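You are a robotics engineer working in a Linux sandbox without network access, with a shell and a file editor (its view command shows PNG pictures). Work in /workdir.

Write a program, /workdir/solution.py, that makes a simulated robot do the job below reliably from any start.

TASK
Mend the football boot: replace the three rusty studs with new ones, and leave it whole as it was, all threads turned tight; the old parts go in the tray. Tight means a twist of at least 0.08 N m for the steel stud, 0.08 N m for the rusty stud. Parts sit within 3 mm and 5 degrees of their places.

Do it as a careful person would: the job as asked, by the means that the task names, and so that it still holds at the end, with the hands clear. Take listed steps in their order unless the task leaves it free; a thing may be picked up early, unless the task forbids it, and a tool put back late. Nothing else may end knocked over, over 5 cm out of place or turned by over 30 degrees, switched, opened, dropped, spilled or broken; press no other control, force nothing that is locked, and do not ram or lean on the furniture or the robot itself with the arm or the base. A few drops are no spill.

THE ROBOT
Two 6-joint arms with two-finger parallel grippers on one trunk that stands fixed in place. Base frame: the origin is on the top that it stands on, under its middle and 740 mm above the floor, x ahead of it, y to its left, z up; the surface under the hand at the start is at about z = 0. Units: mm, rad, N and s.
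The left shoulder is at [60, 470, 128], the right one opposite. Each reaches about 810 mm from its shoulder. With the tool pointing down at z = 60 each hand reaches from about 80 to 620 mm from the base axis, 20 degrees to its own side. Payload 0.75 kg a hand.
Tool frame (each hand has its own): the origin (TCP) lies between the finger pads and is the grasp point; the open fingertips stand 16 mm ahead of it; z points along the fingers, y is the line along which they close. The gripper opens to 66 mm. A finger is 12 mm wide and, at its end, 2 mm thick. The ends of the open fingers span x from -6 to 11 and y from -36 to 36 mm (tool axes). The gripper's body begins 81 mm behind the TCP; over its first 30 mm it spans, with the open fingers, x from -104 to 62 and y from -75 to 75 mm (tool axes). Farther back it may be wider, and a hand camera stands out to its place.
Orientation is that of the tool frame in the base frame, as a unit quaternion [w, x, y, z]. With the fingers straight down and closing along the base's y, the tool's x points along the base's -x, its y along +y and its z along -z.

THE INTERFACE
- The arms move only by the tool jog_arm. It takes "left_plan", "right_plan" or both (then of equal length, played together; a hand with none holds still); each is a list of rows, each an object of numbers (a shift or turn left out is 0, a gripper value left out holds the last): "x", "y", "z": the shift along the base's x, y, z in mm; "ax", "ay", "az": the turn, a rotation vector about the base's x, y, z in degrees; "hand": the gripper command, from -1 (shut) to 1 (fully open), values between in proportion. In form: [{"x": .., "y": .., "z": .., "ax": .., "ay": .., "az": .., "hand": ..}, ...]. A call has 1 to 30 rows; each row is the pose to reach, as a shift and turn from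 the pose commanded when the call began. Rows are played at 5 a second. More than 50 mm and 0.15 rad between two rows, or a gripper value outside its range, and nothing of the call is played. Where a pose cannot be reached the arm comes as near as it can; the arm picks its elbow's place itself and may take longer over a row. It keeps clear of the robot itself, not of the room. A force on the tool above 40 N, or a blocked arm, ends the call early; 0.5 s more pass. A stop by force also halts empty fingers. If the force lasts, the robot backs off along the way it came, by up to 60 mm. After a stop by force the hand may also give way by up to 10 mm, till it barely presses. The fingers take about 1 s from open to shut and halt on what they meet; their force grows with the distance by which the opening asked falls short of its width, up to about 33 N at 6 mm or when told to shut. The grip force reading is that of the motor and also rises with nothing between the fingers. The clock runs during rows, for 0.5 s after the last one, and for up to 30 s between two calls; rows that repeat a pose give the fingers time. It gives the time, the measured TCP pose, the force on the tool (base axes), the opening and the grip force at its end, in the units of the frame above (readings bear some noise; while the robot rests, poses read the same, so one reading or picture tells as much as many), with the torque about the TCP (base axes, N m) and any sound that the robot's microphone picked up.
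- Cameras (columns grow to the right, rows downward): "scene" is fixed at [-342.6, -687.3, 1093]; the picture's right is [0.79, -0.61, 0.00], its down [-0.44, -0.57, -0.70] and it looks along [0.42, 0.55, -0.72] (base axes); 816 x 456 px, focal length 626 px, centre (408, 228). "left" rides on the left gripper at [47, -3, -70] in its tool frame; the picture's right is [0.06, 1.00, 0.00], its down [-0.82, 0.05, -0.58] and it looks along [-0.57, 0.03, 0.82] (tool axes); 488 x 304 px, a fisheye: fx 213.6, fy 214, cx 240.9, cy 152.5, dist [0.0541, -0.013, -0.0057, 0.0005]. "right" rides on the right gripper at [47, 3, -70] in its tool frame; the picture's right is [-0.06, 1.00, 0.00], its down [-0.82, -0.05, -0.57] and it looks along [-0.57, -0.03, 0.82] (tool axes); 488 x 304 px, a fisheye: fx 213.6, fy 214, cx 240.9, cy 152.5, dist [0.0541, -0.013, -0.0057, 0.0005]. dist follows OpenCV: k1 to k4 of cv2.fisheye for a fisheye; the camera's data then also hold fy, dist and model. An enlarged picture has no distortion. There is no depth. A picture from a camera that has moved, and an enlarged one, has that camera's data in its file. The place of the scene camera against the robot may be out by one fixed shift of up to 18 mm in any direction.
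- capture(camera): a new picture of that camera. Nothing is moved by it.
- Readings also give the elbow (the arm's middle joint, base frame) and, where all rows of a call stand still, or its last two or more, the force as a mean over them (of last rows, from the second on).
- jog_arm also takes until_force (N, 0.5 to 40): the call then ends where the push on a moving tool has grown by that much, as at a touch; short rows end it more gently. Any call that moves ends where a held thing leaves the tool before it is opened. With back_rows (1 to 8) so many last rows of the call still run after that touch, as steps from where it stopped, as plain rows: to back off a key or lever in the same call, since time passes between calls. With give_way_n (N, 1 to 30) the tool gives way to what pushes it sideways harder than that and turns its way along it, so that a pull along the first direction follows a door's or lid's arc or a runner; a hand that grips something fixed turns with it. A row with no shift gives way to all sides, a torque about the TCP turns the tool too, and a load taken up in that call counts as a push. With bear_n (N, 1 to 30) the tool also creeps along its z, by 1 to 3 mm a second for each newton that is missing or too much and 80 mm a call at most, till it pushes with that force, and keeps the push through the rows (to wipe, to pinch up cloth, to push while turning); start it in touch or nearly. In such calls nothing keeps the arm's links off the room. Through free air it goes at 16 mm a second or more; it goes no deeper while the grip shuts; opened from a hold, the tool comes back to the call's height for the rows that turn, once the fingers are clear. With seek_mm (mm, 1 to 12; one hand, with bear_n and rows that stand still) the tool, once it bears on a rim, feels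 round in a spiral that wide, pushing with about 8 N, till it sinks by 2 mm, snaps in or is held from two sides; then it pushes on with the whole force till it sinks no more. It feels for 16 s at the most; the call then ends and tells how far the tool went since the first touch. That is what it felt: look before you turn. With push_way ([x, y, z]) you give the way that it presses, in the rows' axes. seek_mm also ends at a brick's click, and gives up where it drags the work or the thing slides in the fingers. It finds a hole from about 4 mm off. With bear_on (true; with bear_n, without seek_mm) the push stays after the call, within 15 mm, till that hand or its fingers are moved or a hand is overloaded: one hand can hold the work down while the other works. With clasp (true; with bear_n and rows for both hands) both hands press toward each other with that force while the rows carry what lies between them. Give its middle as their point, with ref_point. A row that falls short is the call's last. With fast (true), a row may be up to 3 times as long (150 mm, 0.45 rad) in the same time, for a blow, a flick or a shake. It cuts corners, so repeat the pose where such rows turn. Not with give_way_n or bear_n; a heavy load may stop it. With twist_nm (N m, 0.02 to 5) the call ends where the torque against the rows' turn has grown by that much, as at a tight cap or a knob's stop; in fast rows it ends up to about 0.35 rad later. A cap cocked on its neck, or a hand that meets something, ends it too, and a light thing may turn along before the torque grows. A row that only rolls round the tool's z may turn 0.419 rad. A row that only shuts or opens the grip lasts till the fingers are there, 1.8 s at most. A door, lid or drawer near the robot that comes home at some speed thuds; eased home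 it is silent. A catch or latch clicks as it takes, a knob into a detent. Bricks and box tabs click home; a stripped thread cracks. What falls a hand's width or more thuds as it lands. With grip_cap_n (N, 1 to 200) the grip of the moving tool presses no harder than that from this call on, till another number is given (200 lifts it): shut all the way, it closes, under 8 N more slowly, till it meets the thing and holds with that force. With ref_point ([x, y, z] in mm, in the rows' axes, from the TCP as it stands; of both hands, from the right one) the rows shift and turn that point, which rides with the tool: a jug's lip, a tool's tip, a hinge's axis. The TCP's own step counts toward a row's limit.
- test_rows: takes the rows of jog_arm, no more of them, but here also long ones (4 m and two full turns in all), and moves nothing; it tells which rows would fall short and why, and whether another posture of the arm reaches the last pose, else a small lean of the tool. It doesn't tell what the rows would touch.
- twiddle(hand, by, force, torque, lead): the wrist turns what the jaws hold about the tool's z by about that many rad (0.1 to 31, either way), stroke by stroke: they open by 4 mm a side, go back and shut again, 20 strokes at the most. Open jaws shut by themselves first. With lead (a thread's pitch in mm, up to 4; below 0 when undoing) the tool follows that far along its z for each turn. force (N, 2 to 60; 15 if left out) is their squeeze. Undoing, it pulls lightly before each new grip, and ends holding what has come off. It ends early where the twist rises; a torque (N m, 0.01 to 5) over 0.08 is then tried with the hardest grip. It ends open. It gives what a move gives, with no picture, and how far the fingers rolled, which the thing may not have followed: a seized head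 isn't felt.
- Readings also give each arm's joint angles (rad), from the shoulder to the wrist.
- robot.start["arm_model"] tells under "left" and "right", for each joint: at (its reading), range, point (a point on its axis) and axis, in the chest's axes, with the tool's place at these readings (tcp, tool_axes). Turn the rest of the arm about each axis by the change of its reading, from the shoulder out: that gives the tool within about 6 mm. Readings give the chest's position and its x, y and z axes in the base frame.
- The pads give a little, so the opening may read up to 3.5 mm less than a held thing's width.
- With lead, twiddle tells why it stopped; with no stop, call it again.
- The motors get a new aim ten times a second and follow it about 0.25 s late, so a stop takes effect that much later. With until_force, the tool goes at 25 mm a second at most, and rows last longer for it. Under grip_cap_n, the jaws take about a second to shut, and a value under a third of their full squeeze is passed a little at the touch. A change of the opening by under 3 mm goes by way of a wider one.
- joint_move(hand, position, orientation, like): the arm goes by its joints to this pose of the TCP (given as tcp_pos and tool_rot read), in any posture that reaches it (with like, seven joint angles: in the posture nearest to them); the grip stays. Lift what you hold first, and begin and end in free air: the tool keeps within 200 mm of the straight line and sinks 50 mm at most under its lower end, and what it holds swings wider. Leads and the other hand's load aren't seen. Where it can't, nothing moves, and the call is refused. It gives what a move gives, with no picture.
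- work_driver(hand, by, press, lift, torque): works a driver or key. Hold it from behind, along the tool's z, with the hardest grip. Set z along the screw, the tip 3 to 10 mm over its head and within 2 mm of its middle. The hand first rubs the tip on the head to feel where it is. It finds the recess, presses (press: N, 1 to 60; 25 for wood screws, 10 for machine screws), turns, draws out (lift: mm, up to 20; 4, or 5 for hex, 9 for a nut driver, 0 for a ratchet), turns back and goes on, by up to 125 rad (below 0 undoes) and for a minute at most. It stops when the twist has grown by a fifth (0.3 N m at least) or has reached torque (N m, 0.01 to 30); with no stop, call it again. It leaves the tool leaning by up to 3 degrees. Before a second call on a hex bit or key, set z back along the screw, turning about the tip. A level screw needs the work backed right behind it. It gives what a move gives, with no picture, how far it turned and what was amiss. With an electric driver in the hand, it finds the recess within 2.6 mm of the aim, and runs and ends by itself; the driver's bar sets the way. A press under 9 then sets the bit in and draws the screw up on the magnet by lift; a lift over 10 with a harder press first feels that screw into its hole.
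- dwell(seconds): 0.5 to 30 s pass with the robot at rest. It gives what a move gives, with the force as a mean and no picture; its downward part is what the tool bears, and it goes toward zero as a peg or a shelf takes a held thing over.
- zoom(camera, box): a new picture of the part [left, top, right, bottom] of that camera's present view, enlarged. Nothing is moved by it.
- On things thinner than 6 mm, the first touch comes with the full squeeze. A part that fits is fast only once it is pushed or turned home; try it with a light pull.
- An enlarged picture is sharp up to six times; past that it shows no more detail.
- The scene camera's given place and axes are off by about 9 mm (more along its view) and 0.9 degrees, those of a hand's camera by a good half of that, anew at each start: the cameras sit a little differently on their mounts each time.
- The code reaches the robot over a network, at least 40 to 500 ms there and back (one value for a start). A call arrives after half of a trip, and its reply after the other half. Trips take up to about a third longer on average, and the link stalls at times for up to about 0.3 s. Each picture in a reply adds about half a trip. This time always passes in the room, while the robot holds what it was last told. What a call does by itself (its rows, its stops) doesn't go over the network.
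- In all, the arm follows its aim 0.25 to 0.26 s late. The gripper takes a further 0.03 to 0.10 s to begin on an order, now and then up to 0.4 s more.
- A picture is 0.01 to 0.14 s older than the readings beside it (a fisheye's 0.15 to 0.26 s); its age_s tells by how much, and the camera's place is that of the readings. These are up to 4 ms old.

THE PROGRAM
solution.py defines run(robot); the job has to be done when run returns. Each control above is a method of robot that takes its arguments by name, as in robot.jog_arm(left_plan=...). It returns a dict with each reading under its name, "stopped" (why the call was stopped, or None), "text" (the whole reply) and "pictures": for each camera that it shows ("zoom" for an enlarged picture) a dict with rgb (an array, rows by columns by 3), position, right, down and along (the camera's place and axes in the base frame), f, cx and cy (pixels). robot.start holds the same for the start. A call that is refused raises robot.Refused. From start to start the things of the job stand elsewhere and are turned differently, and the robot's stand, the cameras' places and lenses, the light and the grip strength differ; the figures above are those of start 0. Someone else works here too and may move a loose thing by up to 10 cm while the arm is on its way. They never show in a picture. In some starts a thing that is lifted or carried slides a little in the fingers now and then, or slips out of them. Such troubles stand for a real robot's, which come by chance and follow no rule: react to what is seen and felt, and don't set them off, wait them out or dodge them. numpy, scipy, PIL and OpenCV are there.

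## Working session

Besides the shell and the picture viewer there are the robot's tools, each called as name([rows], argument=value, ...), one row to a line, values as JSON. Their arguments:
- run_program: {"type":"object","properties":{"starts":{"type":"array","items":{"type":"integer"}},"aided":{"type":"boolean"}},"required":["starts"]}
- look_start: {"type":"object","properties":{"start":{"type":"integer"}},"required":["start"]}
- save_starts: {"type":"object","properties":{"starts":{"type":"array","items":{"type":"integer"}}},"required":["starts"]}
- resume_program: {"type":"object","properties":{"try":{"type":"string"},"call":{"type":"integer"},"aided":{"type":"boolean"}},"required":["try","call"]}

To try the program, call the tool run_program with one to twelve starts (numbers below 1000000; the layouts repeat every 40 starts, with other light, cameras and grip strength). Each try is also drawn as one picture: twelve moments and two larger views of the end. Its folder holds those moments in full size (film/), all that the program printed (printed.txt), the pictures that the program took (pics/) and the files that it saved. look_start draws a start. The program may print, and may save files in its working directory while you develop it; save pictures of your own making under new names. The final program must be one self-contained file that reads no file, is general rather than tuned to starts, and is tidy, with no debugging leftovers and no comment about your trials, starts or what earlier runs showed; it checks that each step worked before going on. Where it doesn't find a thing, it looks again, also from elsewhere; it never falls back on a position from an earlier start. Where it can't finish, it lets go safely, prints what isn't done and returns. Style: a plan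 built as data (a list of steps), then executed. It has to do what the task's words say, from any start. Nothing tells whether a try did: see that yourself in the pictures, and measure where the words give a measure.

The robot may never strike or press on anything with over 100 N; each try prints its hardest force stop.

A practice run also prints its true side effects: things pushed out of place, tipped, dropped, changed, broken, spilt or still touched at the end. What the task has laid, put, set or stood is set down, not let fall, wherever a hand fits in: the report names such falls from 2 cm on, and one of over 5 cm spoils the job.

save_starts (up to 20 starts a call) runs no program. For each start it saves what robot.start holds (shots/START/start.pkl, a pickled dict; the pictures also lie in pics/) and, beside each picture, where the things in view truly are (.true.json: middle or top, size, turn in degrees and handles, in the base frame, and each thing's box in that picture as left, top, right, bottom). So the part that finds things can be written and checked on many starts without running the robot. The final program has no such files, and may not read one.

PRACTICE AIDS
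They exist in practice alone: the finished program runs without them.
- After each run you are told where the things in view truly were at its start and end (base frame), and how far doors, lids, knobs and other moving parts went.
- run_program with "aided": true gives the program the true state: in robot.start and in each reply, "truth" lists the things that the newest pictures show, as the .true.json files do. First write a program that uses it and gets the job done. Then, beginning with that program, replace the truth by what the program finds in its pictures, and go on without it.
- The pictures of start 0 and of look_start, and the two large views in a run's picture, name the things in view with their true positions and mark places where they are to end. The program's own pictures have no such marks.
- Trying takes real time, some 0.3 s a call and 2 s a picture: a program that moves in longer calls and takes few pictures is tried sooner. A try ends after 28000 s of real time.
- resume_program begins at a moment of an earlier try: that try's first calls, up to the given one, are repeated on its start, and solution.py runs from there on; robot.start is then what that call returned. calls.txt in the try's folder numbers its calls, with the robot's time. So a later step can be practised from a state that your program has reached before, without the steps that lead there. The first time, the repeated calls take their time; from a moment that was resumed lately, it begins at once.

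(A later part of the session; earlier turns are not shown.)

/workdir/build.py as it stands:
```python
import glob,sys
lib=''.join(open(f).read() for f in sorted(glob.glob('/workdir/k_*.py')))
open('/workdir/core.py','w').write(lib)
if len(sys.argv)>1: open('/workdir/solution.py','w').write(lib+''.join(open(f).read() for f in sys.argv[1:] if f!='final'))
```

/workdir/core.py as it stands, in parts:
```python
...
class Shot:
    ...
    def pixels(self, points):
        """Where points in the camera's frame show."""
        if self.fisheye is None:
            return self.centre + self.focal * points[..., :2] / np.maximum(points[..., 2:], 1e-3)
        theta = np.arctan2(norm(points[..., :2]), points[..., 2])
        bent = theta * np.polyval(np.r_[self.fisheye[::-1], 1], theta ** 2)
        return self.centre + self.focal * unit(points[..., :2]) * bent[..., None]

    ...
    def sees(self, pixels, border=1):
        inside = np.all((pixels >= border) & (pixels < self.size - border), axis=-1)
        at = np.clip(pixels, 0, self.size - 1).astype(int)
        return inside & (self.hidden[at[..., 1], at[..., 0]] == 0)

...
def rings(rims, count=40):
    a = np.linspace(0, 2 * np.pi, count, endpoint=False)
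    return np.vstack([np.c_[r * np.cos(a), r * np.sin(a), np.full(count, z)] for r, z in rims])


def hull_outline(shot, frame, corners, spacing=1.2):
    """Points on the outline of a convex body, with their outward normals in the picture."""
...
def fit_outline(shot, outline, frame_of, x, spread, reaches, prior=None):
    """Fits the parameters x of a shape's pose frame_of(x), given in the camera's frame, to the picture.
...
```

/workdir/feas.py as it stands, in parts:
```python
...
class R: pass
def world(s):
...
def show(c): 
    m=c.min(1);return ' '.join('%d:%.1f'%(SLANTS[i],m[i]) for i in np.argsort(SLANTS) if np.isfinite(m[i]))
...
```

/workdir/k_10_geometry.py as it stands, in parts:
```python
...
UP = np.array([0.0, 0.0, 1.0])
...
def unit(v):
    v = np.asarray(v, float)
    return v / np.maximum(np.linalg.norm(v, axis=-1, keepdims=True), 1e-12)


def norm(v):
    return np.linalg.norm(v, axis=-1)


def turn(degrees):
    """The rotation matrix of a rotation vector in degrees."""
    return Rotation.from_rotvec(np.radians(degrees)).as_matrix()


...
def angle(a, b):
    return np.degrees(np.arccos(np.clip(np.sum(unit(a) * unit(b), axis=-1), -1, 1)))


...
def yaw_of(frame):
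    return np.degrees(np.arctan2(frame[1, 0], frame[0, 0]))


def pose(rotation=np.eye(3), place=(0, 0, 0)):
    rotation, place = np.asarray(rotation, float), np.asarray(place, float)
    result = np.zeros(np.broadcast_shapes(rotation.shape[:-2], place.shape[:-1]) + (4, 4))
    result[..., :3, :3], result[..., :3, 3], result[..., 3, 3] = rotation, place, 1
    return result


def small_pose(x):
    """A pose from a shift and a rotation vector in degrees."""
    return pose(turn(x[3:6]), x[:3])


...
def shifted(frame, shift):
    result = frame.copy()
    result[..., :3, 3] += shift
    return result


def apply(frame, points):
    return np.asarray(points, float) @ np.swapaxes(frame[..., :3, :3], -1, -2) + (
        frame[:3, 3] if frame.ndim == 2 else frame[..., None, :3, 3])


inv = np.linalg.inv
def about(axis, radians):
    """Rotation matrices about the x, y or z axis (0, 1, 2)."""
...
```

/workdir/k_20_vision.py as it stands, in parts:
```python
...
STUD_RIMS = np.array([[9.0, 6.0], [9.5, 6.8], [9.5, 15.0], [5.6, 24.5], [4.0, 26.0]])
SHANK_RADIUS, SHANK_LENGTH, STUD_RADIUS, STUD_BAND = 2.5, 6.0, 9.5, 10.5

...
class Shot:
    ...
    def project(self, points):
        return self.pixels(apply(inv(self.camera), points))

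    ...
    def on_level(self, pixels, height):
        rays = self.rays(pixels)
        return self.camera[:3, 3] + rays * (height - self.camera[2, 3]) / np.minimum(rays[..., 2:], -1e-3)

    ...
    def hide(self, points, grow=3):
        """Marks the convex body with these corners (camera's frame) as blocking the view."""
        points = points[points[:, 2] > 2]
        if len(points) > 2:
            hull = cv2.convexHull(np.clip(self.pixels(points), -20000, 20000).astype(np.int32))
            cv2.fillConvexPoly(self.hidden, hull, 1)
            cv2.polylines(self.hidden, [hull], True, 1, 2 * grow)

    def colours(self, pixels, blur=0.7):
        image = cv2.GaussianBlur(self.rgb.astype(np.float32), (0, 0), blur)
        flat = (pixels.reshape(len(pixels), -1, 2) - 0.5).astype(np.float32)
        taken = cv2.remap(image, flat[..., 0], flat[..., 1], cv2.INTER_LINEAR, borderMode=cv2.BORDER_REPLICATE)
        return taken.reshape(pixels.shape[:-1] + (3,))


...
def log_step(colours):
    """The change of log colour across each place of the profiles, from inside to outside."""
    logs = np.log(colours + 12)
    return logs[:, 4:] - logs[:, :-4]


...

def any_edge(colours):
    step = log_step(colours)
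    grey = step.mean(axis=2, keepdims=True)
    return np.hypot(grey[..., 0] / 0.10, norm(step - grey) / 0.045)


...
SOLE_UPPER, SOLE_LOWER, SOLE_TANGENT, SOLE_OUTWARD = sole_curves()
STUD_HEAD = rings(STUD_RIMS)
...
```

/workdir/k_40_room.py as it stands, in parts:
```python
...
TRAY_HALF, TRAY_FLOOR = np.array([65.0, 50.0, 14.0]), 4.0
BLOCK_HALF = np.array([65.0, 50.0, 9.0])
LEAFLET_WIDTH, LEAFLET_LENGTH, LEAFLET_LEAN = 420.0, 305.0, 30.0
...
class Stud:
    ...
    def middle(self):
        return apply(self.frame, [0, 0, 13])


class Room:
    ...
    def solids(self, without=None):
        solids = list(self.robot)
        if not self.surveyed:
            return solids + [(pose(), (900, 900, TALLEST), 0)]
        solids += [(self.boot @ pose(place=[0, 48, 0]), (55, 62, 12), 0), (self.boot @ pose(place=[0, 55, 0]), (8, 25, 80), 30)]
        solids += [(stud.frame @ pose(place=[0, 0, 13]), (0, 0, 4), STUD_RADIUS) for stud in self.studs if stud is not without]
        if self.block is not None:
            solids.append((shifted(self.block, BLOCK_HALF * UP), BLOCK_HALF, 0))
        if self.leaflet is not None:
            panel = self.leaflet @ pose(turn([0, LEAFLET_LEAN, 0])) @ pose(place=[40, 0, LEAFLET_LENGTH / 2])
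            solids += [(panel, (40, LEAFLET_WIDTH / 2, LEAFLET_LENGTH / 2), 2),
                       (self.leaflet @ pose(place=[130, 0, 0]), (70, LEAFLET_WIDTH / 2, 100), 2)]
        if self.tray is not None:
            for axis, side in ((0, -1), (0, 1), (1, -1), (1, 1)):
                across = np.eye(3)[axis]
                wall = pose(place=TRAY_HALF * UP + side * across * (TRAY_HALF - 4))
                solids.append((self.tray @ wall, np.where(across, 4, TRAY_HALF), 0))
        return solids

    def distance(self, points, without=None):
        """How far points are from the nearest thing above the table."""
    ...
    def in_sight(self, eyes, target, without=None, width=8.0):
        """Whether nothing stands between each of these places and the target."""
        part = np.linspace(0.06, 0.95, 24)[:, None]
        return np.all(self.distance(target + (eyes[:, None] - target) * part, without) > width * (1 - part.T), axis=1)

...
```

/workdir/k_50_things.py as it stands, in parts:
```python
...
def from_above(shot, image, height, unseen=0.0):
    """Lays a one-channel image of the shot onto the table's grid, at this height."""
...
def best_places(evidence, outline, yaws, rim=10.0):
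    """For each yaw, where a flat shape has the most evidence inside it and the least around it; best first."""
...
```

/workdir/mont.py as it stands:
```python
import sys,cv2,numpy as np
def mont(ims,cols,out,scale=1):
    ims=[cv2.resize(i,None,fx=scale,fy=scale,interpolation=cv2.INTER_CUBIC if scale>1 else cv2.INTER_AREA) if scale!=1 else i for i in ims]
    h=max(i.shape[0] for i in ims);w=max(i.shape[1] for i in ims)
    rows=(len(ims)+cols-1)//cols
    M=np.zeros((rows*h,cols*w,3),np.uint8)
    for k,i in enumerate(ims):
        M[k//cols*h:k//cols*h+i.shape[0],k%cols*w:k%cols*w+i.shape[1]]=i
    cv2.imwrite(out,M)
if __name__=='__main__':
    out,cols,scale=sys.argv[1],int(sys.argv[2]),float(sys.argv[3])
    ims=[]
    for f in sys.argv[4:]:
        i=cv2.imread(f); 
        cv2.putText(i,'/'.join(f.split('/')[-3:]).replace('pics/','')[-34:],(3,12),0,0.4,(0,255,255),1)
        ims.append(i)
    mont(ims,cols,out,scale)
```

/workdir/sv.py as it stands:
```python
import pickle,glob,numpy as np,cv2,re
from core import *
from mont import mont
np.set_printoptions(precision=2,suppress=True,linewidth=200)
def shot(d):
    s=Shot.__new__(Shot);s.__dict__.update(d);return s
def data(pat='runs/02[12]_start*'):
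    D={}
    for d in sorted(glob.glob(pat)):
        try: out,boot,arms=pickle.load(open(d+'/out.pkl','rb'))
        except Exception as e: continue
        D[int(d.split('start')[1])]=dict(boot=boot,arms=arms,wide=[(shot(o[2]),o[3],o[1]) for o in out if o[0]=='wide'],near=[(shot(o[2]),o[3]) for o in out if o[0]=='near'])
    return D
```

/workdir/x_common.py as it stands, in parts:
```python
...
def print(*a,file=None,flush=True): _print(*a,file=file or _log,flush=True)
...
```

View /workdir/v/a.png

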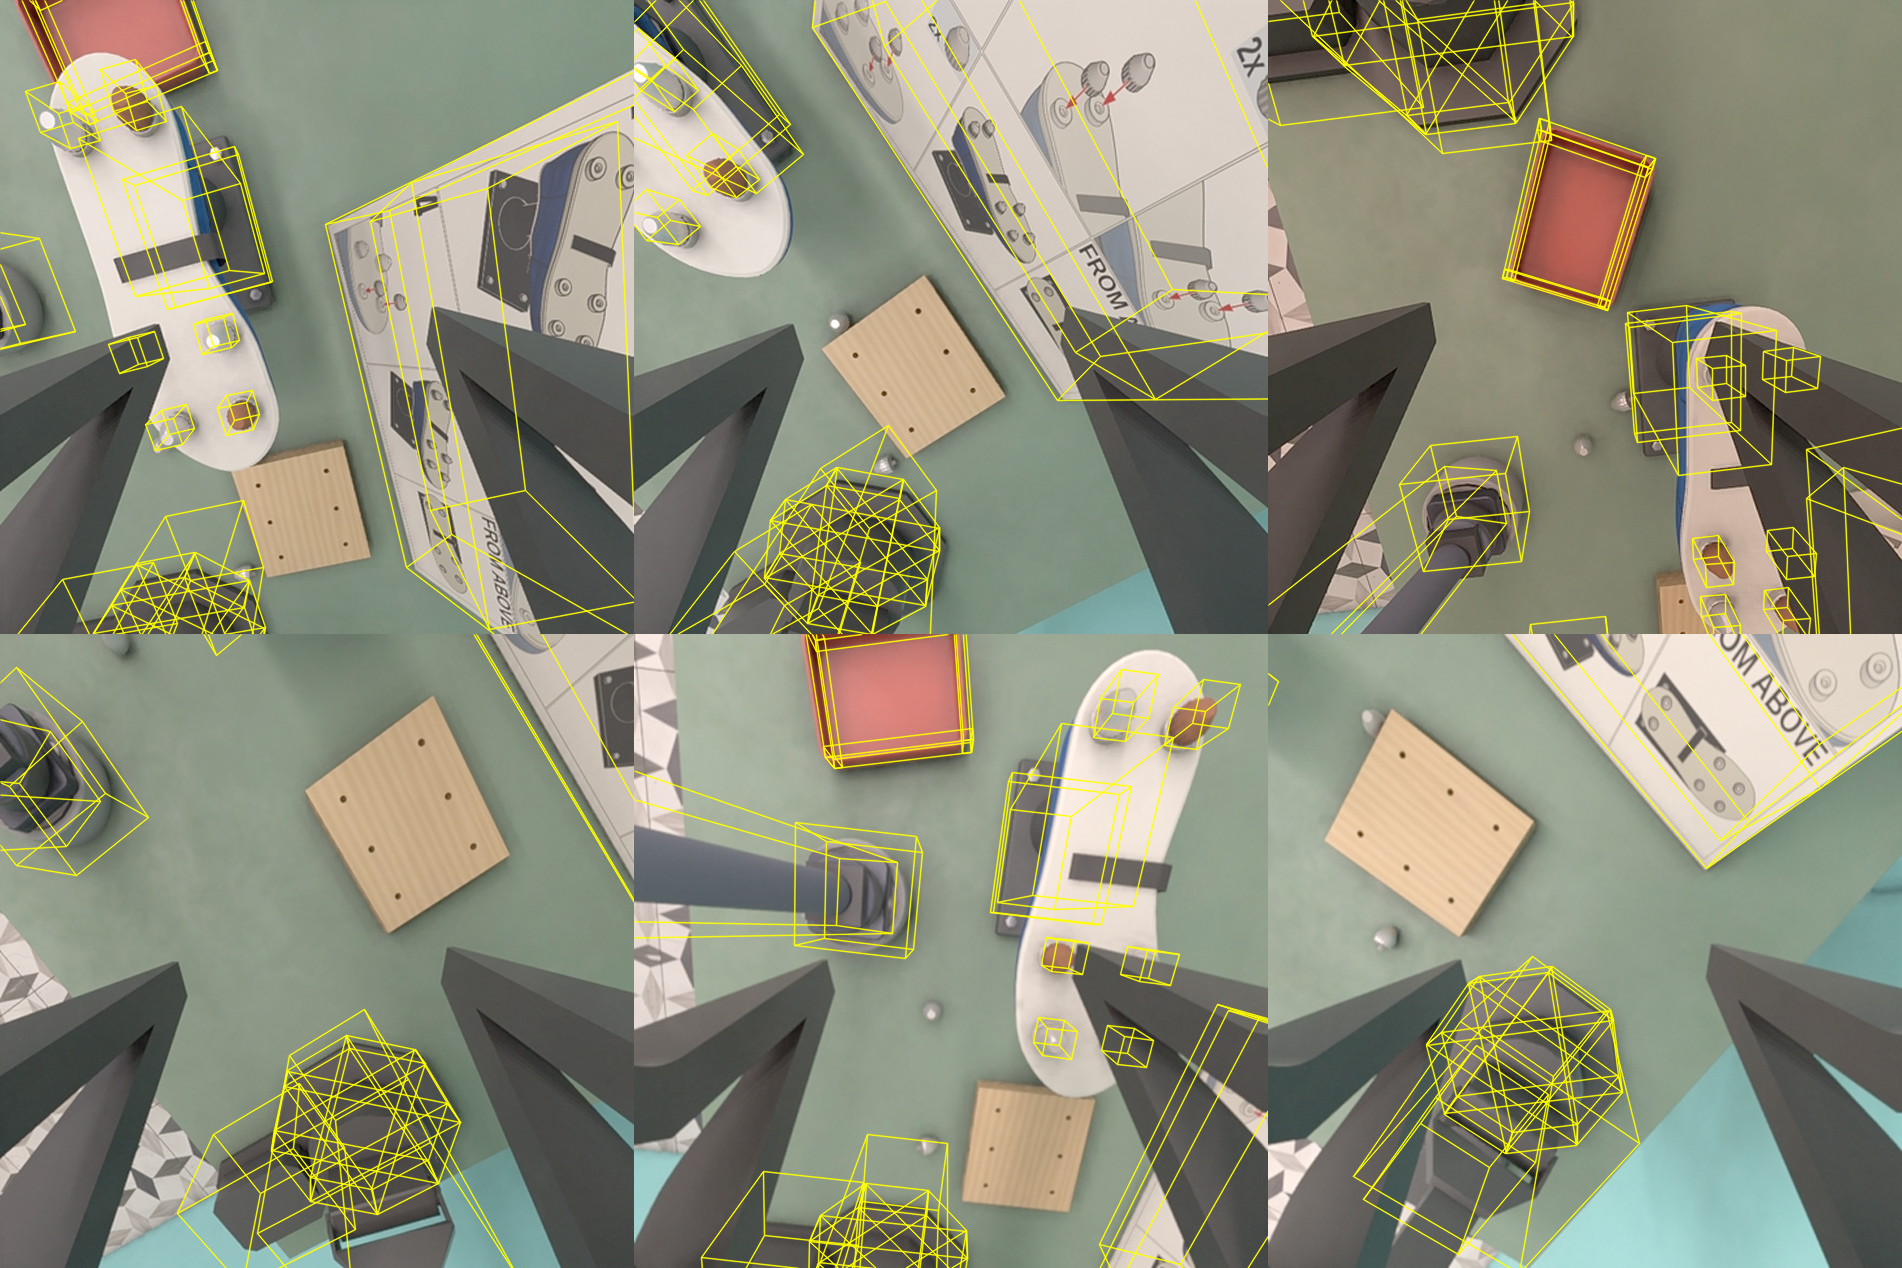

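```bash
cd /workdir && python3 - <<'E'
s=open('k_50_things.py').read()
s+='''

# -- things on the table, which is green

def tints(colours):
    """How green, how warm and how light colours are, as log ratios."""
    red, green, blue = np.moveaxis(np.log(colours + 5.0), -1, 0)
    return green - (red + blue) / 2, red - blue, (red + green + blue) / 3


def ramp(values, low, high):
    return np.clip((values - low) / (high - low), 0, 1).astype(np.float32)


class Paints:
    """For each pixel of a shot, from 0 to 1, how much it looks like the table, wood, the red tray and so on."""

    def __init__(self, shot, blur=1.0):
        green, warm, light = tints(cv2.GaussianBlur(shot.rgb.astype(np.float32), (0, 0), blur))
        bare = (green > 0.1) & (np.abs(warm) < 0.4) & (light > 3.8) & (shot.hidden == 0)
        if bare.sum() < 200:
            bare = shot.hidden == 0
        bare &= green > np.median(green[bare]) - 0.04

        def beyond_table(values):
            small = [cv2.resize(image.astype(np.float32), (61, 61), interpolation=cv2.INTER_AREA)
                     for image in (bare * (values - np.median(values[bare])), bare)]
            local = cv2.GaussianBlur(small[0], (0, 0), 5) / (cv2.GaussianBlur(small[1], (0, 0), 5) + 0.02)
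            return values - np.median(values[bare]) - cv2.resize(local, values.shape[::-1])

        green, warm, light = map(beyond_table, (green, warm, light))
        self.red = ramp(warm, 0.3, 0.7) * ramp(-green, 0.35, 0.5)
        self.wood = ramp(warm, 0.25, 0.5) * ramp(green, -0.25, -0.18)
        self.rust = ramp(warm, 0.3, 0.6) * ramp(-green, 0.18, 0.25) * (1 - self.red)
        self.table = ramp(green, -0.085, -0.025) * ramp(-np.abs(warm), -0.4, -0.25) * ramp(light, -1.1, -0.7)
        self.grey = ramp(-green, 0.025, 0.085) * ramp(-np.abs(warm), -0.5, -0.3) * ramp(light, -0.9, -0.5)


def box_corners(half, rounding=0.0):
    """The corners of a box that stands on the table."""
    return np.array([[x * (half[0] - rounding), y * (half[1] - rounding), 0] + point for x in (-1, 1) for y in (-1, 1)
                     for point in rings([[rounding, 0], [rounding, 2 * half[2]]], 12 if rounding else 1)])


def warmer_inside(colours):
    warm = tints(colours)[1]
    return (warm[:, :-4] - warm[:, 4:]) / 0.15


def find_box(shot, paint, half, rounding=0.0):
    """How sure it is, from 0 to 1, that a warm-coloured box of this size shows, and its frame."""
    outline = half[:2] * [[1, 1], [1, -1], [-1, -1], [-1, 1]]
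    score, guess = best_places(from_above(shot, paint, 1.3 * half[2]), outline, range(0, 180, 10))[0]
    if score < 0.3:
        return 0.0, None
    corners = box_corners(half, rounding)
    pixel = norm(shot.camera[:3, 3] - guess[:3, 3]) / shot.focal[0]
    x, share, _ = fit_outline(shot, lambda frame: [(*hull_outline(shot, frame, corners, 4), warmer_inside)],
                              lambda x: inv(shot.camera) @ guess @ pose(turn([0, 0, x[3]]), x[:3]),
                              np.zeros(4), [10, 10, 3, 8], np.maximum(np.array([12, 6, 3, 2]) / pixel, 2))
    found = guess @ pose(turn([0, 0, x[3]]), x[:3])
    return score * share, found


def find_leaflet(shots, paints):
    """The frame of the leaflet, at the middle of its front foot with x to its back; None if none shows."""
    along, up = np.meshgrid(np.linspace(-0.94, 0.94, 9), np.linspace(0.04, 0.96, 6))
    edge = np.linspace(-0.94, 0.94, 16)
    samples = [np.c_[along.ravel(), up.ravel()], np.c_[edge, np.full(16, 0.025)], np.c_[edge, np.full(16, -0.03)],
               np.c_[np.repeat([-1.05, 1.05], 6), np.tile(np.linspace(0.05, 0.6, 6), 2)]]
    weights = np.concatenate([np.full(len(part), weight / len(part)) for part, weight in zip(samples, (1, 1, -1, -0.5))])
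    along, up = np.vstack(samples).T
    points = np.c_[0 * up, along * LEAFLET_WIDTH / 2, up * LEAFLET_LENGTH] @ turn([0, LEAFLET_LEAN, 0]).T

    def frames(x):
        return pose(about(2, np.radians(x[:, 2])), np.c_[x[:, :2], 0 * x[:, 0]])

    def scores(x):
        total, seen = 0, 0
        for shot, paint in zip(shots, paints):
            local = apply(inv(shot.camera) @ frames(x), points)
            at = shot.pixels(local)
            visible = shot.sees(at) & (local[..., 2] > 0)
            at = np.clip(at, 0, shot.size - 1).astype(int)
            total = total + visible * (paint.grey - paint.table)[at[..., 1], at[..., 0]]
            seen = seen + visible
        return total / (seen + 0.3) @ weights

    chance = np.random.default_rng(0)
    x = chance.uniform([220, -520, -40], [640, 520, 40], (3000, 3))
    for spread in (24, 16, 10, 6, 4, 2):
        best = x[np.argsort(-scores(x))[:20]]
        x = np.vstack([best, np.repeat(best, 25, axis=0) + spread * chance.normal(size=(500, 3)) * [0.6, 1.5, 0.2]])
    score = scores(x)
    return frames(x)[score.argmax()] if score.max() > 1.2 else None
'''
open('k_50_things.py','w').write(s)
s=open('k_40_room.py').read()
s=s.replace("(self.boot @ pose(place=[0, 48, 0]), (55, 62, 12), 0)","(self.boot @ pose(place=[0, 44, 0]), (55, 81, 13), 0)")
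open('k_40_room.py','w').write(s)
E
python3 build.py; cat > t3.py <<'E'
from sv import *
import time
from feas import world,truth
D=data();ims=[]
for s in D:
    arms,room,loose=world(s);S=[w[0] for w in D[s]['wide']];t=time.time();Pn=[Paints(x) for x in S];t1=time.time()
    off=D[s]['boot'][:2,3]-room.boot[:2,3]
    tr=[find_box(x,p.red,TRAY_HALF,12) for x,p in zip(S,Pn)];bl=[find_box(x,p.wood,BLOCK_HALF) for x,p in zip(S,Pn)];t2=time.time()
    L=find_leaflet(S,Pn);t3=time.time()
    f=lambda F:'%.0f,%.0f,%.0f/%.0f'%(*F[:3,3],yaw_of(F)%180) if F is not None else '-'
    print(s,off,'tray',f(room.tray),[('%.2f'%a,f(b)) for a,b in tr if a>.2]);print('    block',[('%.2f'%a,f(b)) for a,b in bl if a>.2]);print('    leaf',f(room.leaflet),f(L),'%.1f %.1f %.1f'%(t1-t,t2-t1,t3-t2))
E
python3 t3.py
```

```text
0 [ 4.1 -0.7] tray 240,240,0/160 [('0.86', '245,240,-5/161'), ('0.90', '245,241,4/161')]
    block [('0.39', '218,-278,7/0'), ('0.39', '220,-285,7/1'), ('0.45', '219,-236,3/1'), ('0.40', '222,-288,8/0'), ('0.37', '213,-241,8/1')]
    leaf 335,-114,0/7 340,-116,0/8 0.1 1.7 0.3
1 [-2.4 -2.2] tray 221,183,0/6 [('0.90', '216,181,0/8'), ('0.52', '220,180,-1/7'), ('0.23', '216,184,-3/6')]
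    block [('0.33', '268,-338,7/1'), ('0.41', '266,-334,7/1'), ('0.48', '262,-281,8/1'), ('0.33', '264,-340,8/1'), ('0.38', '257,-289,8/1')]
    leaf 369,-220,0/2 370,-217,0/2 0.1 1.6 0.3
10 [-3.7 -2.3] tray 17,174,0/12 [('0.88', '17,172,2/12'), ('0.65', '14,172,2/13')]
    block [('0.30', '208,-298,-0/0'), ('0.30', '208,-291,7/0'), ('0.42', '205,-237,9/1'), ('0.42', '204,-291,0/0'), ('0.33', '204,-232,0/1')]
    leaf 374,-285,0/171 367,-282,0/171 0.1 1.6 0.3
11 [-0.4 -0.9] tray 310,314,0/54 [('0.71', '307,312,3/55'), ('0.54', '308,314,2/55')]
    block [('0.30', '315,-187,0/0'), ('0.21', '314,-239,8/0'), ('0.44', '308,-188,7/1'), ('0.31', '315,-184,0/0'), ('0.43', '302,-231,6/1')]
    leaf - 483,-130,0/6 0.1 1.6 0.3
15 [ 0.7 -5.5] tray 423,117,0/0 [('0.68', '423,110,2/179'), ('0.63', '423,106,3/0')]
    block [('0.45', '288,-256,0/89'), ('0.37', '308,-293,8/180'), ('0.31', '310,-293,0/179'), ('0.43', '306,-238,8/180')]
    leaf 450,-190,0/175 449,-198,0/173 0.1 1.6 0.3
17 [ 0.  -2.8] tray 292,309,0/55 [('0.72', '293,305,-3/55'), ('0.52', '292,305,-9/55')]
    block [('0.33', '311,-291,4/179'), ('0.43', '309,-287,6/179'), ('0.41', '328,-249,0/89'), ('0.33', '308,-289,4/179'), ('0.39', '307,-286,9/180')]
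    leaf 482,-254,0/179 477,-256,0/179 0.1 1.6 0.3
22 [ 3.2 -1.5] tray 146,273,0/67 [('0.91', '150,270,3/67'), ('0.71', '149,273,-6/67')]
    block [('0.32', '265,-188,0/0'), ('0.47', '262,-184,7/0'), ('0.31', '263,-241,-0/0'), ('0.46', '258,-190,6/0')]
    leaf 411,-263,0/7 410,-258,0/6 0.1 1.8 0.3
23 [ 2.8 -0.7] tray - [('0.23', '157,22,-2/108'), ('0.86', '155,23,2/109')]
    block [('0.31', '318,-343,0/180'), ('0.32', '317,-337,7/180'), ('0.46', '317,-284,2/0'), ('0.33', '318,-339,2/0'), ('0.46', '306,-287,7/1')]
    leaf 479,-313,0/8 482,-299,0/8 0.1 1.7 0.3
27 [-6.5 -5.3] tray 402,207,0/85 [('0.47', '402,199,-9/84'), ('0.88', '398,201,1/85')]
    block [('0.41', '309,-337,-0/179'), ('0.41', '305,-338,0/180'), ('0.41', '300,-340,8/180')]
    leaf 467,-310,0/10 458,-308,0/9 0.1 1.6 0.3
29 [-0.8 -1.3] tray 124,244,0/123 [('0.92', '123,240,2/122'), ('0.52', '118,243,-12/122')]
    block [('0.25', '209,-237,0/179'), ('0.28', '205,-294,-0/179'), ('0.35', '212,-235,0/179'), ('0.41', '206,-292,-0/179'), ('0.31', '206,-236,0/179')]
    leaf 360,-293,0/166 352,-299,0/165 0.1 1.7 0.3
31 [-6.1 -5.1] tray 355,321,0/112 [('0.82', '352,315,3/113'), ('0.54', '348,321,0/112')]
    block [('0.26', '256,-241,5/179'), ('0.46', '254,-187,8/0'), ('0.31', '255,-241,0/180'), ('0.34', '255,-182,1/0')]
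    leaf - 396,-106,0/7 0.1 1.6 0.3
32 [-2.7  1.6] tray 131,142,0/94 [('0.88', '130,147,-1/93'), ('0.58', '134,149,-2/93'), ('0.73', '123,143,-5/95')]
    block [('0.47', '306,-183,2/1'), ('0.43', '304,-190,6/0'), ('0.35', '311,-186,3/180'), ('0.47', '303,-238,6/179')]
    leaf 479,-297,0/13 472,-287,0/12 0.1 1.6 0.3
5 [-2.8 -2.5] tray 213,212,0/93 [('0.90', '208,208,2/94'), ('0.62', '210,209,-5/94')]
    block [('0.31', '313,-340,-0/0'), ('0.45', '297,-326,-0/91'), ('0.55', '308,-283,8/1'), ('0.32', '313,-285,0/1'), ('0.45', '303,-288,8/1')]
    leaf 461,-250,0/178 459,-251,0/180 0.1 1.6 0.3
```

```bash
cd /workdir && cat > t4.py <<'E'
from sv import *
from scipy.optimize import minimize
from feas import world
D=data();R=[]
for s in D:
    arms,room,loose=world(s)
    for w in D[s]['wide'][2:]:
        sh=w[0];p=Paints(sh);sc,F=find_box(sh,p.wood,np.array([65,76,9.]))
        if sc<.75: continue
        x=np.r_[0,0,0,65,76,18.]
        for reach in(8,4,2,2):
            def C(x): return apply(inv(sh.camera)@F@pose(turn([0,0,x[2]]),[x[0],x[1],-F[2,3]]),box_corners(np.r_[x[3],x[4],x[5]/2]))
            def res(x):
                m=np.zeros((488*4,488*4),np.uint8);cv2.fillConvexPoly(m,cv2.convexHull(((sh.pixels(C(x))*4-.5)*16).astype(np.int32)),255,cv2.LINE_AA,4)
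                m=cv2.GaussianBlur(cv2.resize(m,(488,488),interpolation=cv2.INTER_AREA).astype(np.float32)/255,(0,0),1)
                return ((m-p.wood)*(sh.hidden==0))[::2,::2].ravel()
        x=least_squares(lambda y:np.r_[res(y-100),(y[5]-118)/10],x+100,diff_step=3e-3).x-100
        G=F@pose(turn([0,0,x[2]]),[x[0],x[1],0]);R.append(x[3:]);print(s,'%.2f'%sc,G[:2,3]-D[s]['boot'][:2,3],'%.1f'%yaw_of(G),x[3:],angle(sh.camera[:3,3]-F[:3,3],UP).round())
print(np.median(R,0))
E
python3 t4.py
```

```text
0 0.77 [  24.9 -278.4] 0.5 [66.6 77.4 13.3] 11.0
1 0.84 [  24.7 -277.5] 0.9 [65.8 75.4 18.2] 14.0
10 0.85 [  20.2 -276.5] 0.4 [65.9 77.  15.1] 9.0
11 0.80 [  19.7 -278.7] 0.7 [64.1 75.1 22.5] 22.0
15 0.80 [  20.2 -277. ] -0.5 [66.  76.2 17. ] 22.0
22 0.85 [  19.7 -274.1] 0.2 [64.9 75.6 20.4] 16.0
27 0.88 [  18.5 -274.7] -0.4 [66.4 77.2 11.5] 12.0
31 0.84 [  21.2 -273.1] 0.2 [65.1 75.9 20.7] 15.0
32 0.80 [  18.4 -282.1] 0.1 [64.3 74.9 21.6] 22.0
32 0.84 [  21.2 -272.3] -0.5 [67.9 80.2 -0.1] 29.0
5 0.77 [  18.3 -272.6] 1.0 [66.  76.3 14.6] 18.0
[65.9 76.2 17. ]
```

```bash
cd /workdir && python3 - <<'E'
s=open('k_50_things.py').read()
s+='''

# -- studs

STUD_SHANK = rings([[SHANK_RADIUS, 0], [SHANK_RADIUS, SHANK_LENGTH]], 16)
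RESTING_TILTS = (0, 90, 114)     # on its shank, on its knurl, on its cone


def resting(place, yaw, tilt):
    """The frame of a stud that rests on a level surface with its middle over this place."""
    axes = turn([0, 0, yaw]) @ turn([0, tilt, 0])
    lowest = np.min(np.vstack([STUD_HEAD, STUD_SHANK]) @ axes[2])
    return pose(axes, np.asarray(place) - STUD_MIDDLE * axes[:, 2] * [1, 1, 0] - lowest * UP)


def stud_spots(shot, paints):
    """Places on the table where a patch of steel or rust of about a stud's size shows."""
    spots = []
    for paint, rusty in ((paints.grey, False), (paints.rust, True)):
        patches = cv2.morphologyEx(((paint > 0.5) & (shot.hidden == 0)).astype(np.uint8), cv2.MORPH_OPEN,
                                   cv2.getStructuringElement(cv2.MORPH_ELLIPSE, (5, 5)))
        _, _, stats, middles = cv2.connectedComponentsWithStats(patches)
        for area, middle in zip(stats[1:, 4], middles[1:] + 0.5):
            place = shot.on_level(middle, STUD_MIDDLE)
            local = apply(inv(shot.camera), place)
            area *= local[2] ** 3 / norm(local) / np.prod(shot.focal)
            ring = shot.project(place + rings([[22, 0]], 24))
            ring = ring[shot.sees(ring)].astype(int)
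            if 70 < area < 1100 and np.sum((paints.table + paints.wood)[ring[:, 1], ring[:, 0]]) > 11:
                spots.append((place, rusty))
    return spots


def stud_outline(shot, frame):
    """The edges of a stud: around its head, around its flat tip and along its shank, as far as they show."""
    eye = inv(frame)[:3, 3]
    hull = cv2.convexHull(shot.pixels(apply(frame, STUD_HEAD)).astype(np.float32))

    def depth_in_head(points):
        return np.array([cv2.pointPolygonTest(hull, tuple(at), True) for at in shot.pixels(apply(frame, points))])

    edges = [(*hull_outline(shot, frame, STUD_HEAD), any_edge)]
    if unit(eye - [0, 0, STUD_LENGTH])[2] > 0.3:
        points, normals = hull_outline(shot, frame, rings(STUD_RIMS[-1:]), 0.8)
        inner = depth_in_head(points) > 2
        edges.append((points[inner], normals[inner], any_edge))
    points, normals = hull_outline(shot, frame, STUD_SHANK, 0.8)
    shown = (points[:, 2] < SHANK_LENGTH - 0.5) & ((eye[2] < SHANK_LENGTH) | (depth_in_head(points) < -2))
    return edges + [(points[shown], normals[shown], any_edge)]


def fit_stud(shot, stud, spread, search):
    """Fits a stud's frame to the picture, starting within about `search` mm of it.

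    `spread` is how far it may be shifted along and turned about the base's axes.
    Returns the frame and the share of its outline that lies on edges.
    """
    middle = pose(place=apply(stud, [0, 0, STUD_MIDDLE]))
    pixel = norm(shot.camera[:3, 3] - middle[:3, 3]) / shot.focal[0]

    def frame_of(x):
        return middle @ small_pose(x) @ inv(middle) @ stud

    x, share, _ = fit_outline(shot, lambda frame: stud_outline(shot, frame), lambda x: inv(shot.camera) @ frame_of(x),
                              np.zeros(6), spread, np.maximum(np.array([search, search / 2, 0.6, 0.4]) / pixel, 2))
    return frame_of(x), share


def find_stud(shot, paint, near, within, tilts=RESTING_TILTS, yaws=range(0, 360, 15)):
    """The frame of the stud that rests within so many mm of a place, and how sure that is, from 0 to 1."""
    pixel = norm(shot.camera[:3, 3] - near) / shot.focal[0]
    scale = min(1.0, 1.6 * pixel)
    evidence = cv2.resize(np.where(shot.hidden, 0, 2 * paint - 0.9).astype(np.float32), None, fx=scale, fy=scale,
                          interpolation=cv2.INTER_AREA)
    pixels = (np.stack(np.meshgrid(*map(np.arange, evidence.shape[::-1])), axis=-1) + 0.5) / scale
    places = shot.on_level(pixels, near[2] + STUD_MIDDLE) - STUD_MIDDLE * UP
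    anchor, half = shot.project(near + STUD_MIDDLE * UP), int(26 * scale / pixel)
    guesses = []
    for tilt in tilts:
        best = []
        for yaw in yaws if tilt else [0]:
            shape = np.zeros((2 * half + 1, 2 * half + 1), np.uint8)
            for part in (STUD_HEAD, STUD_SHANK):
                at = (shot.project(apply(resting(near, yaw, tilt), part)) - anchor) * scale + half
                cv2.fillConvexPoly(shape, cv2.convexHull((at * 16).astype(np.int32)), 1, shift=4)
            ring = cv2.dilate(shape, np.ones((7, 7), np.uint8)) - shape
            score = cv2.filter2D(evidence, -1, (shape - 0.5 * ring).astype(np.float32), borderType=cv2.BORDER_CONSTANT)
            score = np.where(norm(places - near) < within, score / (shape.sum() + 0.5 * ring.sum()), -9)
            cell = np.unravel_index(score.argmax(), score.shape)
            best.append((score[cell], yaw, tilt, places[cell]))
        guesses += sorted(best, key=lambda guess: -guess[0])[:2]
    fits = []
    for score, yaw, tilt, place in guesses:
        if score > 0.15:
            frame, share = fit_stud(shot, resting(place, yaw, tilt), [3, 3, 3, 0.3, 0.3, 10], 2.5)
            fits.append((share + 0.5 * score, frame, share, score))
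    return max(fits, key=lambda fit: fit[0], default=(0, None,0,0)),fits
'''
open('k_50_things.py','w').write(s)
s=open('k_40_room.py').read()
s=s.replace("[65.0, 50.0, 9.0]","[65.0, 75.0, 10.0]").replace("apply(self.frame, [0, 0, 13])","apply(self.frame, [0, 0, STUD_MIDDLE])")
open('k_40_room.py','w').write(s)
s=open('k_20_vision.py').read()
s=s.replace("SHANK_RADIUS, SHANK_LENGTH, STUD_RADIUS, STUD_BAND = 2.5, 6.0, 9.5, 10.5","SHANK_RADIUS, SHANK_LENGTH, STUD_RADIUS = 2.5, 6.0, 9.5\nSTUD_BAND, STUD_MIDDLE, STUD_LENGTH = 10.5, 13.0, 26.0     # the band is the middle of its knurl")
open('k_20_vision.py','w').write(s)
E
python3 build.py; cat > t5.py <<'E'
from sv import *
import time
from feas import world,truth
D=data();ims=[]
for s in D:
    arms,room,loose=world(s);off=D[s]['boot'][:2,3]-room.boot[:2,3];o=[]
    T={tuple(t['centre']) for _,t in D[s]['near']};cnt={t:0 for t in T}
    for k,w in enumerate(D[s]['wide']):
        for p,r in stud_spots(w[0],Paints(w[0])):
            d={t:norm(p[:2]-off-t[:2]) for t in T};t=min(d,key=d.get)
            if d[t]<18 and not r: cnt[t]+=1
            else: o.append((k,int(r),int(p[0]),int(p[1]),int(room.distance(p[None])[0]),int(room.in_sight(w[0].camera[None,:3,3],p,width=0)[0])))
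    print(s,list(cnt.values()),o)
E
python3 t5.py
```

```text
0 [5, 5, 4] [(0, 0, 7, -93, 41, 1), (6, 0, 142, -249, 99, 1)]
1 [5, 4, 3] [(6, 0, 188, -296, 99, 1), (6, 0, 189, -372, 58, 1)]
10 [4, 3, 4] [(0, 0, 401, -82, 8, 1), (6, 0, 131, -245, 99, 1)]
11 [3, 6, 5] [(0, 0, -28, -87, 38, 1), (6, 0, 234, -192, 99, 1)]
15 [3, 3, 3] [(2, 1, 175, -8, 59, 0), (3, 0, 5, 44, -7, 0), (4, 0, 77, -625, 53, 0), (6, 0, -98, -581, 51, 1)]
17 [3, 5, 5] [(0, 0, -29, -89, 39, 1)]
22 [2, 3, 3] [(6, 0, 190, -197, 99, 1)]
23 [5, 4, 4] [(0, 0, 334, 84, 0, 1), (0, 0, 457, -101, 1, 1)]
27 [3, 2, 5] [(0, 0, -37, -103, 55, 1), (4, 0, 70, -615, 43, 0)]
29 [3, 5, 5] [(0, 0, 63, 233, 6, 1), (0, 0, -4, -93, 41, 1), (1, 0, 221, -7, 0, 1), (6, 0, 133, -248, 99, 1)]
31 [4, 3, 3] [(1, 0, 205, 183, 0, 0), (6, 0, -7, -568, 15, 0)]
32 [3, 5, 2] [(6, 0, -23, -571, 28, 0)]
5 [2, 2, 4] [(0, 0, -31, -96, 47, 1)]
```

```bash
cd /workdir && cat >> sv.py <<'E'
def draw_stud(im,sh,F,k=1,org=(0,0),col=(0,255,255)):
    for pts,_,_ in stud_outline(sh,inv(sh.camera)@F):
        for p in (sh.project(apply(F,pts))-org)*k: cv2.circle(im,(int(p[0]),int(p[1])),0,col,-1)
def crop(sh,c,mm=25,size=150):
    p=sh.project(np.array(c,float));r=mm*sh.focal[0]/apply(inv(sh.camera),c)[2];k=size/2/r;org=p-r
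    M=np.array([[k,0,-org[0]*k+(k-1)/2],[0,k,-org[1]*k+(k-1)/2]]);return cv2.warpAffine(sh.rgb[...,::-1].copy(),M,(size,size),flags=cv2.INTER_CUBIC),k,org
E
cat > t6.py <<'E'
from sv import *
import time
from feas import world,truth
D=data();ims=[];n=0;bad=0;T=0
for s in D:
    arms,room,loose=world(s);room.boot=D[s]['boot']
    for sh,t in D[s]['near']:
        c=np.array(t['centre'],float)
        if not room.in_sight(sh.camera[None,:3,3],c,width=12)[0] or not sh.sees(sh.project(c),50) or angle(sh.camera[:3,3]-c,UP)>35: continue
        t0=time.time();best,fits=find_stud(sh,Paints(sh,1.5).grey,c*[1,1,0],25);T+=time.time()-t0;n+=1
        F=best[1];tilt=angle(F[:3,2],UP) if F is not None else -1
        wrong=abs(tilt-t['tilt'])>5;bad+=wrong
        if wrong or t['tilt'] or best[2]<.75:
            im,k,org=crop(sh,c,28,180)
            if F is not None: draw_stud(im,sh,F,k,org)
            cv2.putText(im,f"{s} {t['tilt']}>{tilt:.0f} {best[2]:.2f} {best[3]:.2f}",(2,10),0,.4,(0,0,255) if wrong else (0,255,255));cv2.putText(im,' '.join('%.0f'%(100*f[0]) for f in fits),(2,175),0,.4,(0,255,255));ims.append(im)
print(n,bad,T/n);mont(ims,10,'v/a.png')
E
python3 t6.py
```

```text
107 7 0.48045434015933597
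```

View /workdir/v/a.png

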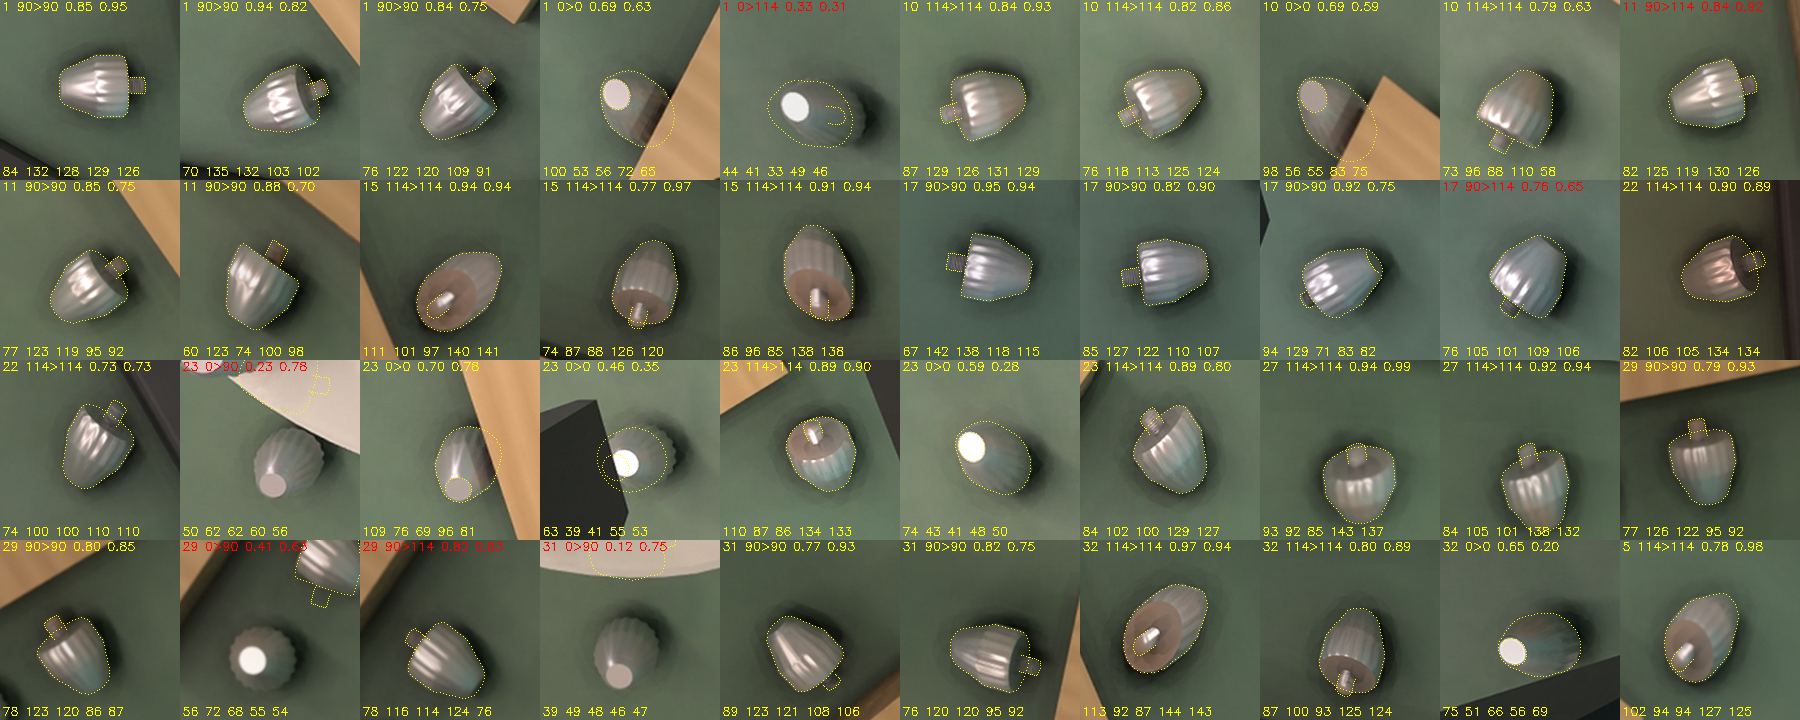

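```bash
cd /workdir && python3 - <<'E'
s=open('k_20_vision.py').read()
s=s.replace('''def any_edge(colours):
    step = log_step(colours)
    grey = step.mean(axis=2, keepdims=True)
    return np.hypot(grey[..., 0] / 0.10, norm(step - grey) / 0.045)
''','''def contrast(step):
    grey = step.mean(axis=2, keepdims=True)
    return np.hypot(grey[..., 0] / 0.10, norm(step - grey) / 0.045)


def any_edge(colours):
    return contrast(log_step(colours))
''')
s=s.replace('''    def colours(self''','''    def hide_things(self, bodies):
        for corners in bodies:
            self.hide(apply(inv(self.camera), corners))

    def colours(self''')
open('k_20_vision.py','w').write(s)
s=open('k_50_things.py').read()
i=s.index('def stud_outline');j=s.index('def fit_stud');k=s.index('def find_stud')
s=s[:i]+'''def stud_outline(shot, frame):
    """The edges of a stud: around its head, around the head's ends and along its shank, as far as they show."""
    eye = inv(frame)[:3, 3]
    hull = cv2.convexHull(shot.pixels(apply(frame, STUD_HEAD)).astype(np.float32))

    def depth_in_head(points):
        return np.array([cv2.pointPolygonTest(hull, tuple(at), True) for at in shot.pixels(apply(frame, points))])

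    edges = [(*hull_outline(shot, frame, STUD_HEAD), any_edge)]
    for rim, facing, spacing in ((STUD_RIMS[-1], 1, 0.8), (STUD_RIMS[0], -1, 1.5)):
        if facing * unit(eye - rim[1] * UP)[2] > 0.15:
            points, normals = hull_outline(shot, frame, rings([rim]), spacing)
            inner = depth_in_head(points) > 2
            edges.append((points[inner], normals[inner], any_edge))
    points, normals = hull_outline(shot, frame, STUD_SHANK, 0.8)
    shown = (points[:, 2] < SHANK_LENGTH - 0.5) & ((eye[2] < SHANK_LENGTH) | (depth_in_head(points) < -2))
    return edges + [(points[shown], normals[shown], any_edge)]


'''+s[j:k]+'''class StudSearch:
    """Tells how well a stud's edges and colour match a shot, for many shifts across the picture at once."""

    PIXELS_A_MM = 2.5
    BODY, AROUND = rings([[1.5, 25], [3, 20], [5, 14], [6, 9]], 8), 2.0

    def __init__(self, shot, paint, near):
        self.shot = shot
        self.scale = self.PIXELS_A_MM * norm(shot.camera[:3, 3] - near) / shot.focal[0]

        def scaled(image):
            return cv2.resize(image.astype(np.float32), None, fx=self.scale, fy=self.scale, interpolation=cv2.INTER_AREA)

        down, right = np.gradient(2 * np.log(cv2.GaussianBlur(scaled(shot.rgb), (0, 0), 0.9) + 12), axis=(0, 1))
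        edges = [ramp(contrast(right * np.cos(a) + down * np.sin(a)), 0.2, 1.3) for a in np.arange(8) * np.pi / 8]
        maps = np.where(scaled(shot.hidden) > 0, 0.4, edges + [scaled(paint), 1 - scaled(paint)])
        self.maps = np.pad(maps, ((0, 0), (1, 1), (1, 1)), constant_values=0.4)

    def best(self, stud, within):
        """The best score, from 0 to 1, of this frame shifted by up to so many mm, and the stud's middle's pixel then."""
        shot, frame = self.shot, inv(self.shot.camera) @ stud
        points, normals = (np.concatenate(part) for part in list(zip(*stud_outline(shot, frame)))[:2])
        rim, outward = hull_outline(shot, frame, np.vstack([STUD_HEAD, STUD_SHANK]), 3)
        parts = [(shot.pixels(apply(frame, points)), np.round(np.arctan2(*normals.T[::-1]) / np.pi * 8) % 8, 0.6),
                 (shot.pixels(apply(frame, self.BODY)), 8, 0.2),
                 (shot.pixels(apply(frame, rim)) + outward * self.AROUND * self.PIXELS_A_MM / self.scale, 9, 0.2)]
        steps = np.arange(-int(within * self.PIXELS_A_MM), within * self.PIXELS_A_MM)
        shifts = np.stack(np.meshgrid(steps, steps), axis=-1).reshape(-1, 2).astype(int)
        shifts, score = shifts[norm(shifts) <= steps[-1]], 0
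        for at, layer, weight in parts:
            cell = np.clip((at * self.scale + 1).astype(int) + shifts[:, None], 0, np.array(self.maps.shape[:0:-1]) - 1)
            score = score + weight * self.maps[np.int_(layer), cell[..., 1], cell[..., 0]].mean(axis=1)
        return score.max(), shot.project(apply(stud, STUD_MIDDLE * UP)) + shifts[score.argmax()] / self.scale


def find_stud(shot, paint, guesses, within):
    """Which of these frames, shifted on the level by up to so many mm, shows a stud: how sure that is, and the frame."""
    search = StudSearch(shot, paint, guesses[0][:3, 3])
    found = sorted(((*search.best(guess, within), guess) for guess in guesses), key=lambda entry: -entry[0])
    fits, tried = [], []
    for _, pixel, guess in found:
        if len(fits) < 4 and all(angle(guess[:3, 2], axis) > 15 for axis in tried):
            tried.append(guess[:3, 2])
            middle = apply(guess, STUD_MIDDLE * UP)
            frame, share = fit_stud(shot, shifted(guess, shot.on_level(pixel, middle[2]) - middle), [3, 3, 3, 0.3, 0.3, 8], 1.5)
            fits.append(((share + search.best(frame, 0.5)[0]) / 2, frame))
    return max(fits, key=lambda fit: fit[0]),fits


def all_restings(place):
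    return [resting(place, yaw, tilt) for tilt in RESTING_TILTS for yaw in range(0, 360, 10 if tilt else 360)]
'''
open('k_50_things.py','w').write(s)
E
python3 build.py; cat > t6.py <<'E'
from sv import *
import time
from feas import world,truth
D=data();ims=[];n=0;bad=0;T=0;SC=[]
for s in D:
    arms,room,loose=world(s);room.boot=D[s]['boot'];room.block=room.boot@pose(place=[20,-275,0])
    for sh,t in D[s]['near']:
        c=np.array(t['centre'],float);c[:2]+=room.boot[:2,3]-world(s)[1].boot[:2,3]
        if not room.in_sight(sh.camera[None,:3,3],c,width=12)[0] or not sh.sees(sh.project(c),50) or angle(sh.camera[:3,3]-c,UP)>35: continue
        sh.hide_things([apply(room.boot,np.vstack([SOLE_UPPER,SOLE_LOWER]))])
        t0=time.time();best,fits=find_stud(sh,Paints(sh,1.5).grey,all_restings(c*[1,1,0]),12);T+=time.time()-t0;n+=1
        F=best[1];tilt=angle(F[:3,2],UP) if F is not None else -1
        wrong=abs(tilt-t['tilt'])>5;bad+=wrong;SC.append(best[0])
        if wrong or best[0]<.75 or best[0]-sorted(f[0] for f in fits)[-2]<.03:
            im,k,org=crop(sh,c,28,180)
            if F is not None: draw_stud(im,sh,F,k,org)
            cv2.putText(im,f"{s} {t['tilt']}>{tilt:.0f} {best[0]:.2f}",(2,10),0,.4,(0,0,255) if wrong else (0,255,255));cv2.putText(im,' '.join('%.0f:%.0f'%(angle(f[1][:3,2],UP),100*f[0]) for f in fits),(2,175),0,.35,(0,255,255));ims.append(im)
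print(n,bad,T/n,np.percentile(SC,[0,5,25,50]));mont(ims,10,'v/a.png')
E
python3 t6.py
```

```text
109 0 0.9389478941576197 [0.7 0.8 0.9 0.9]
```

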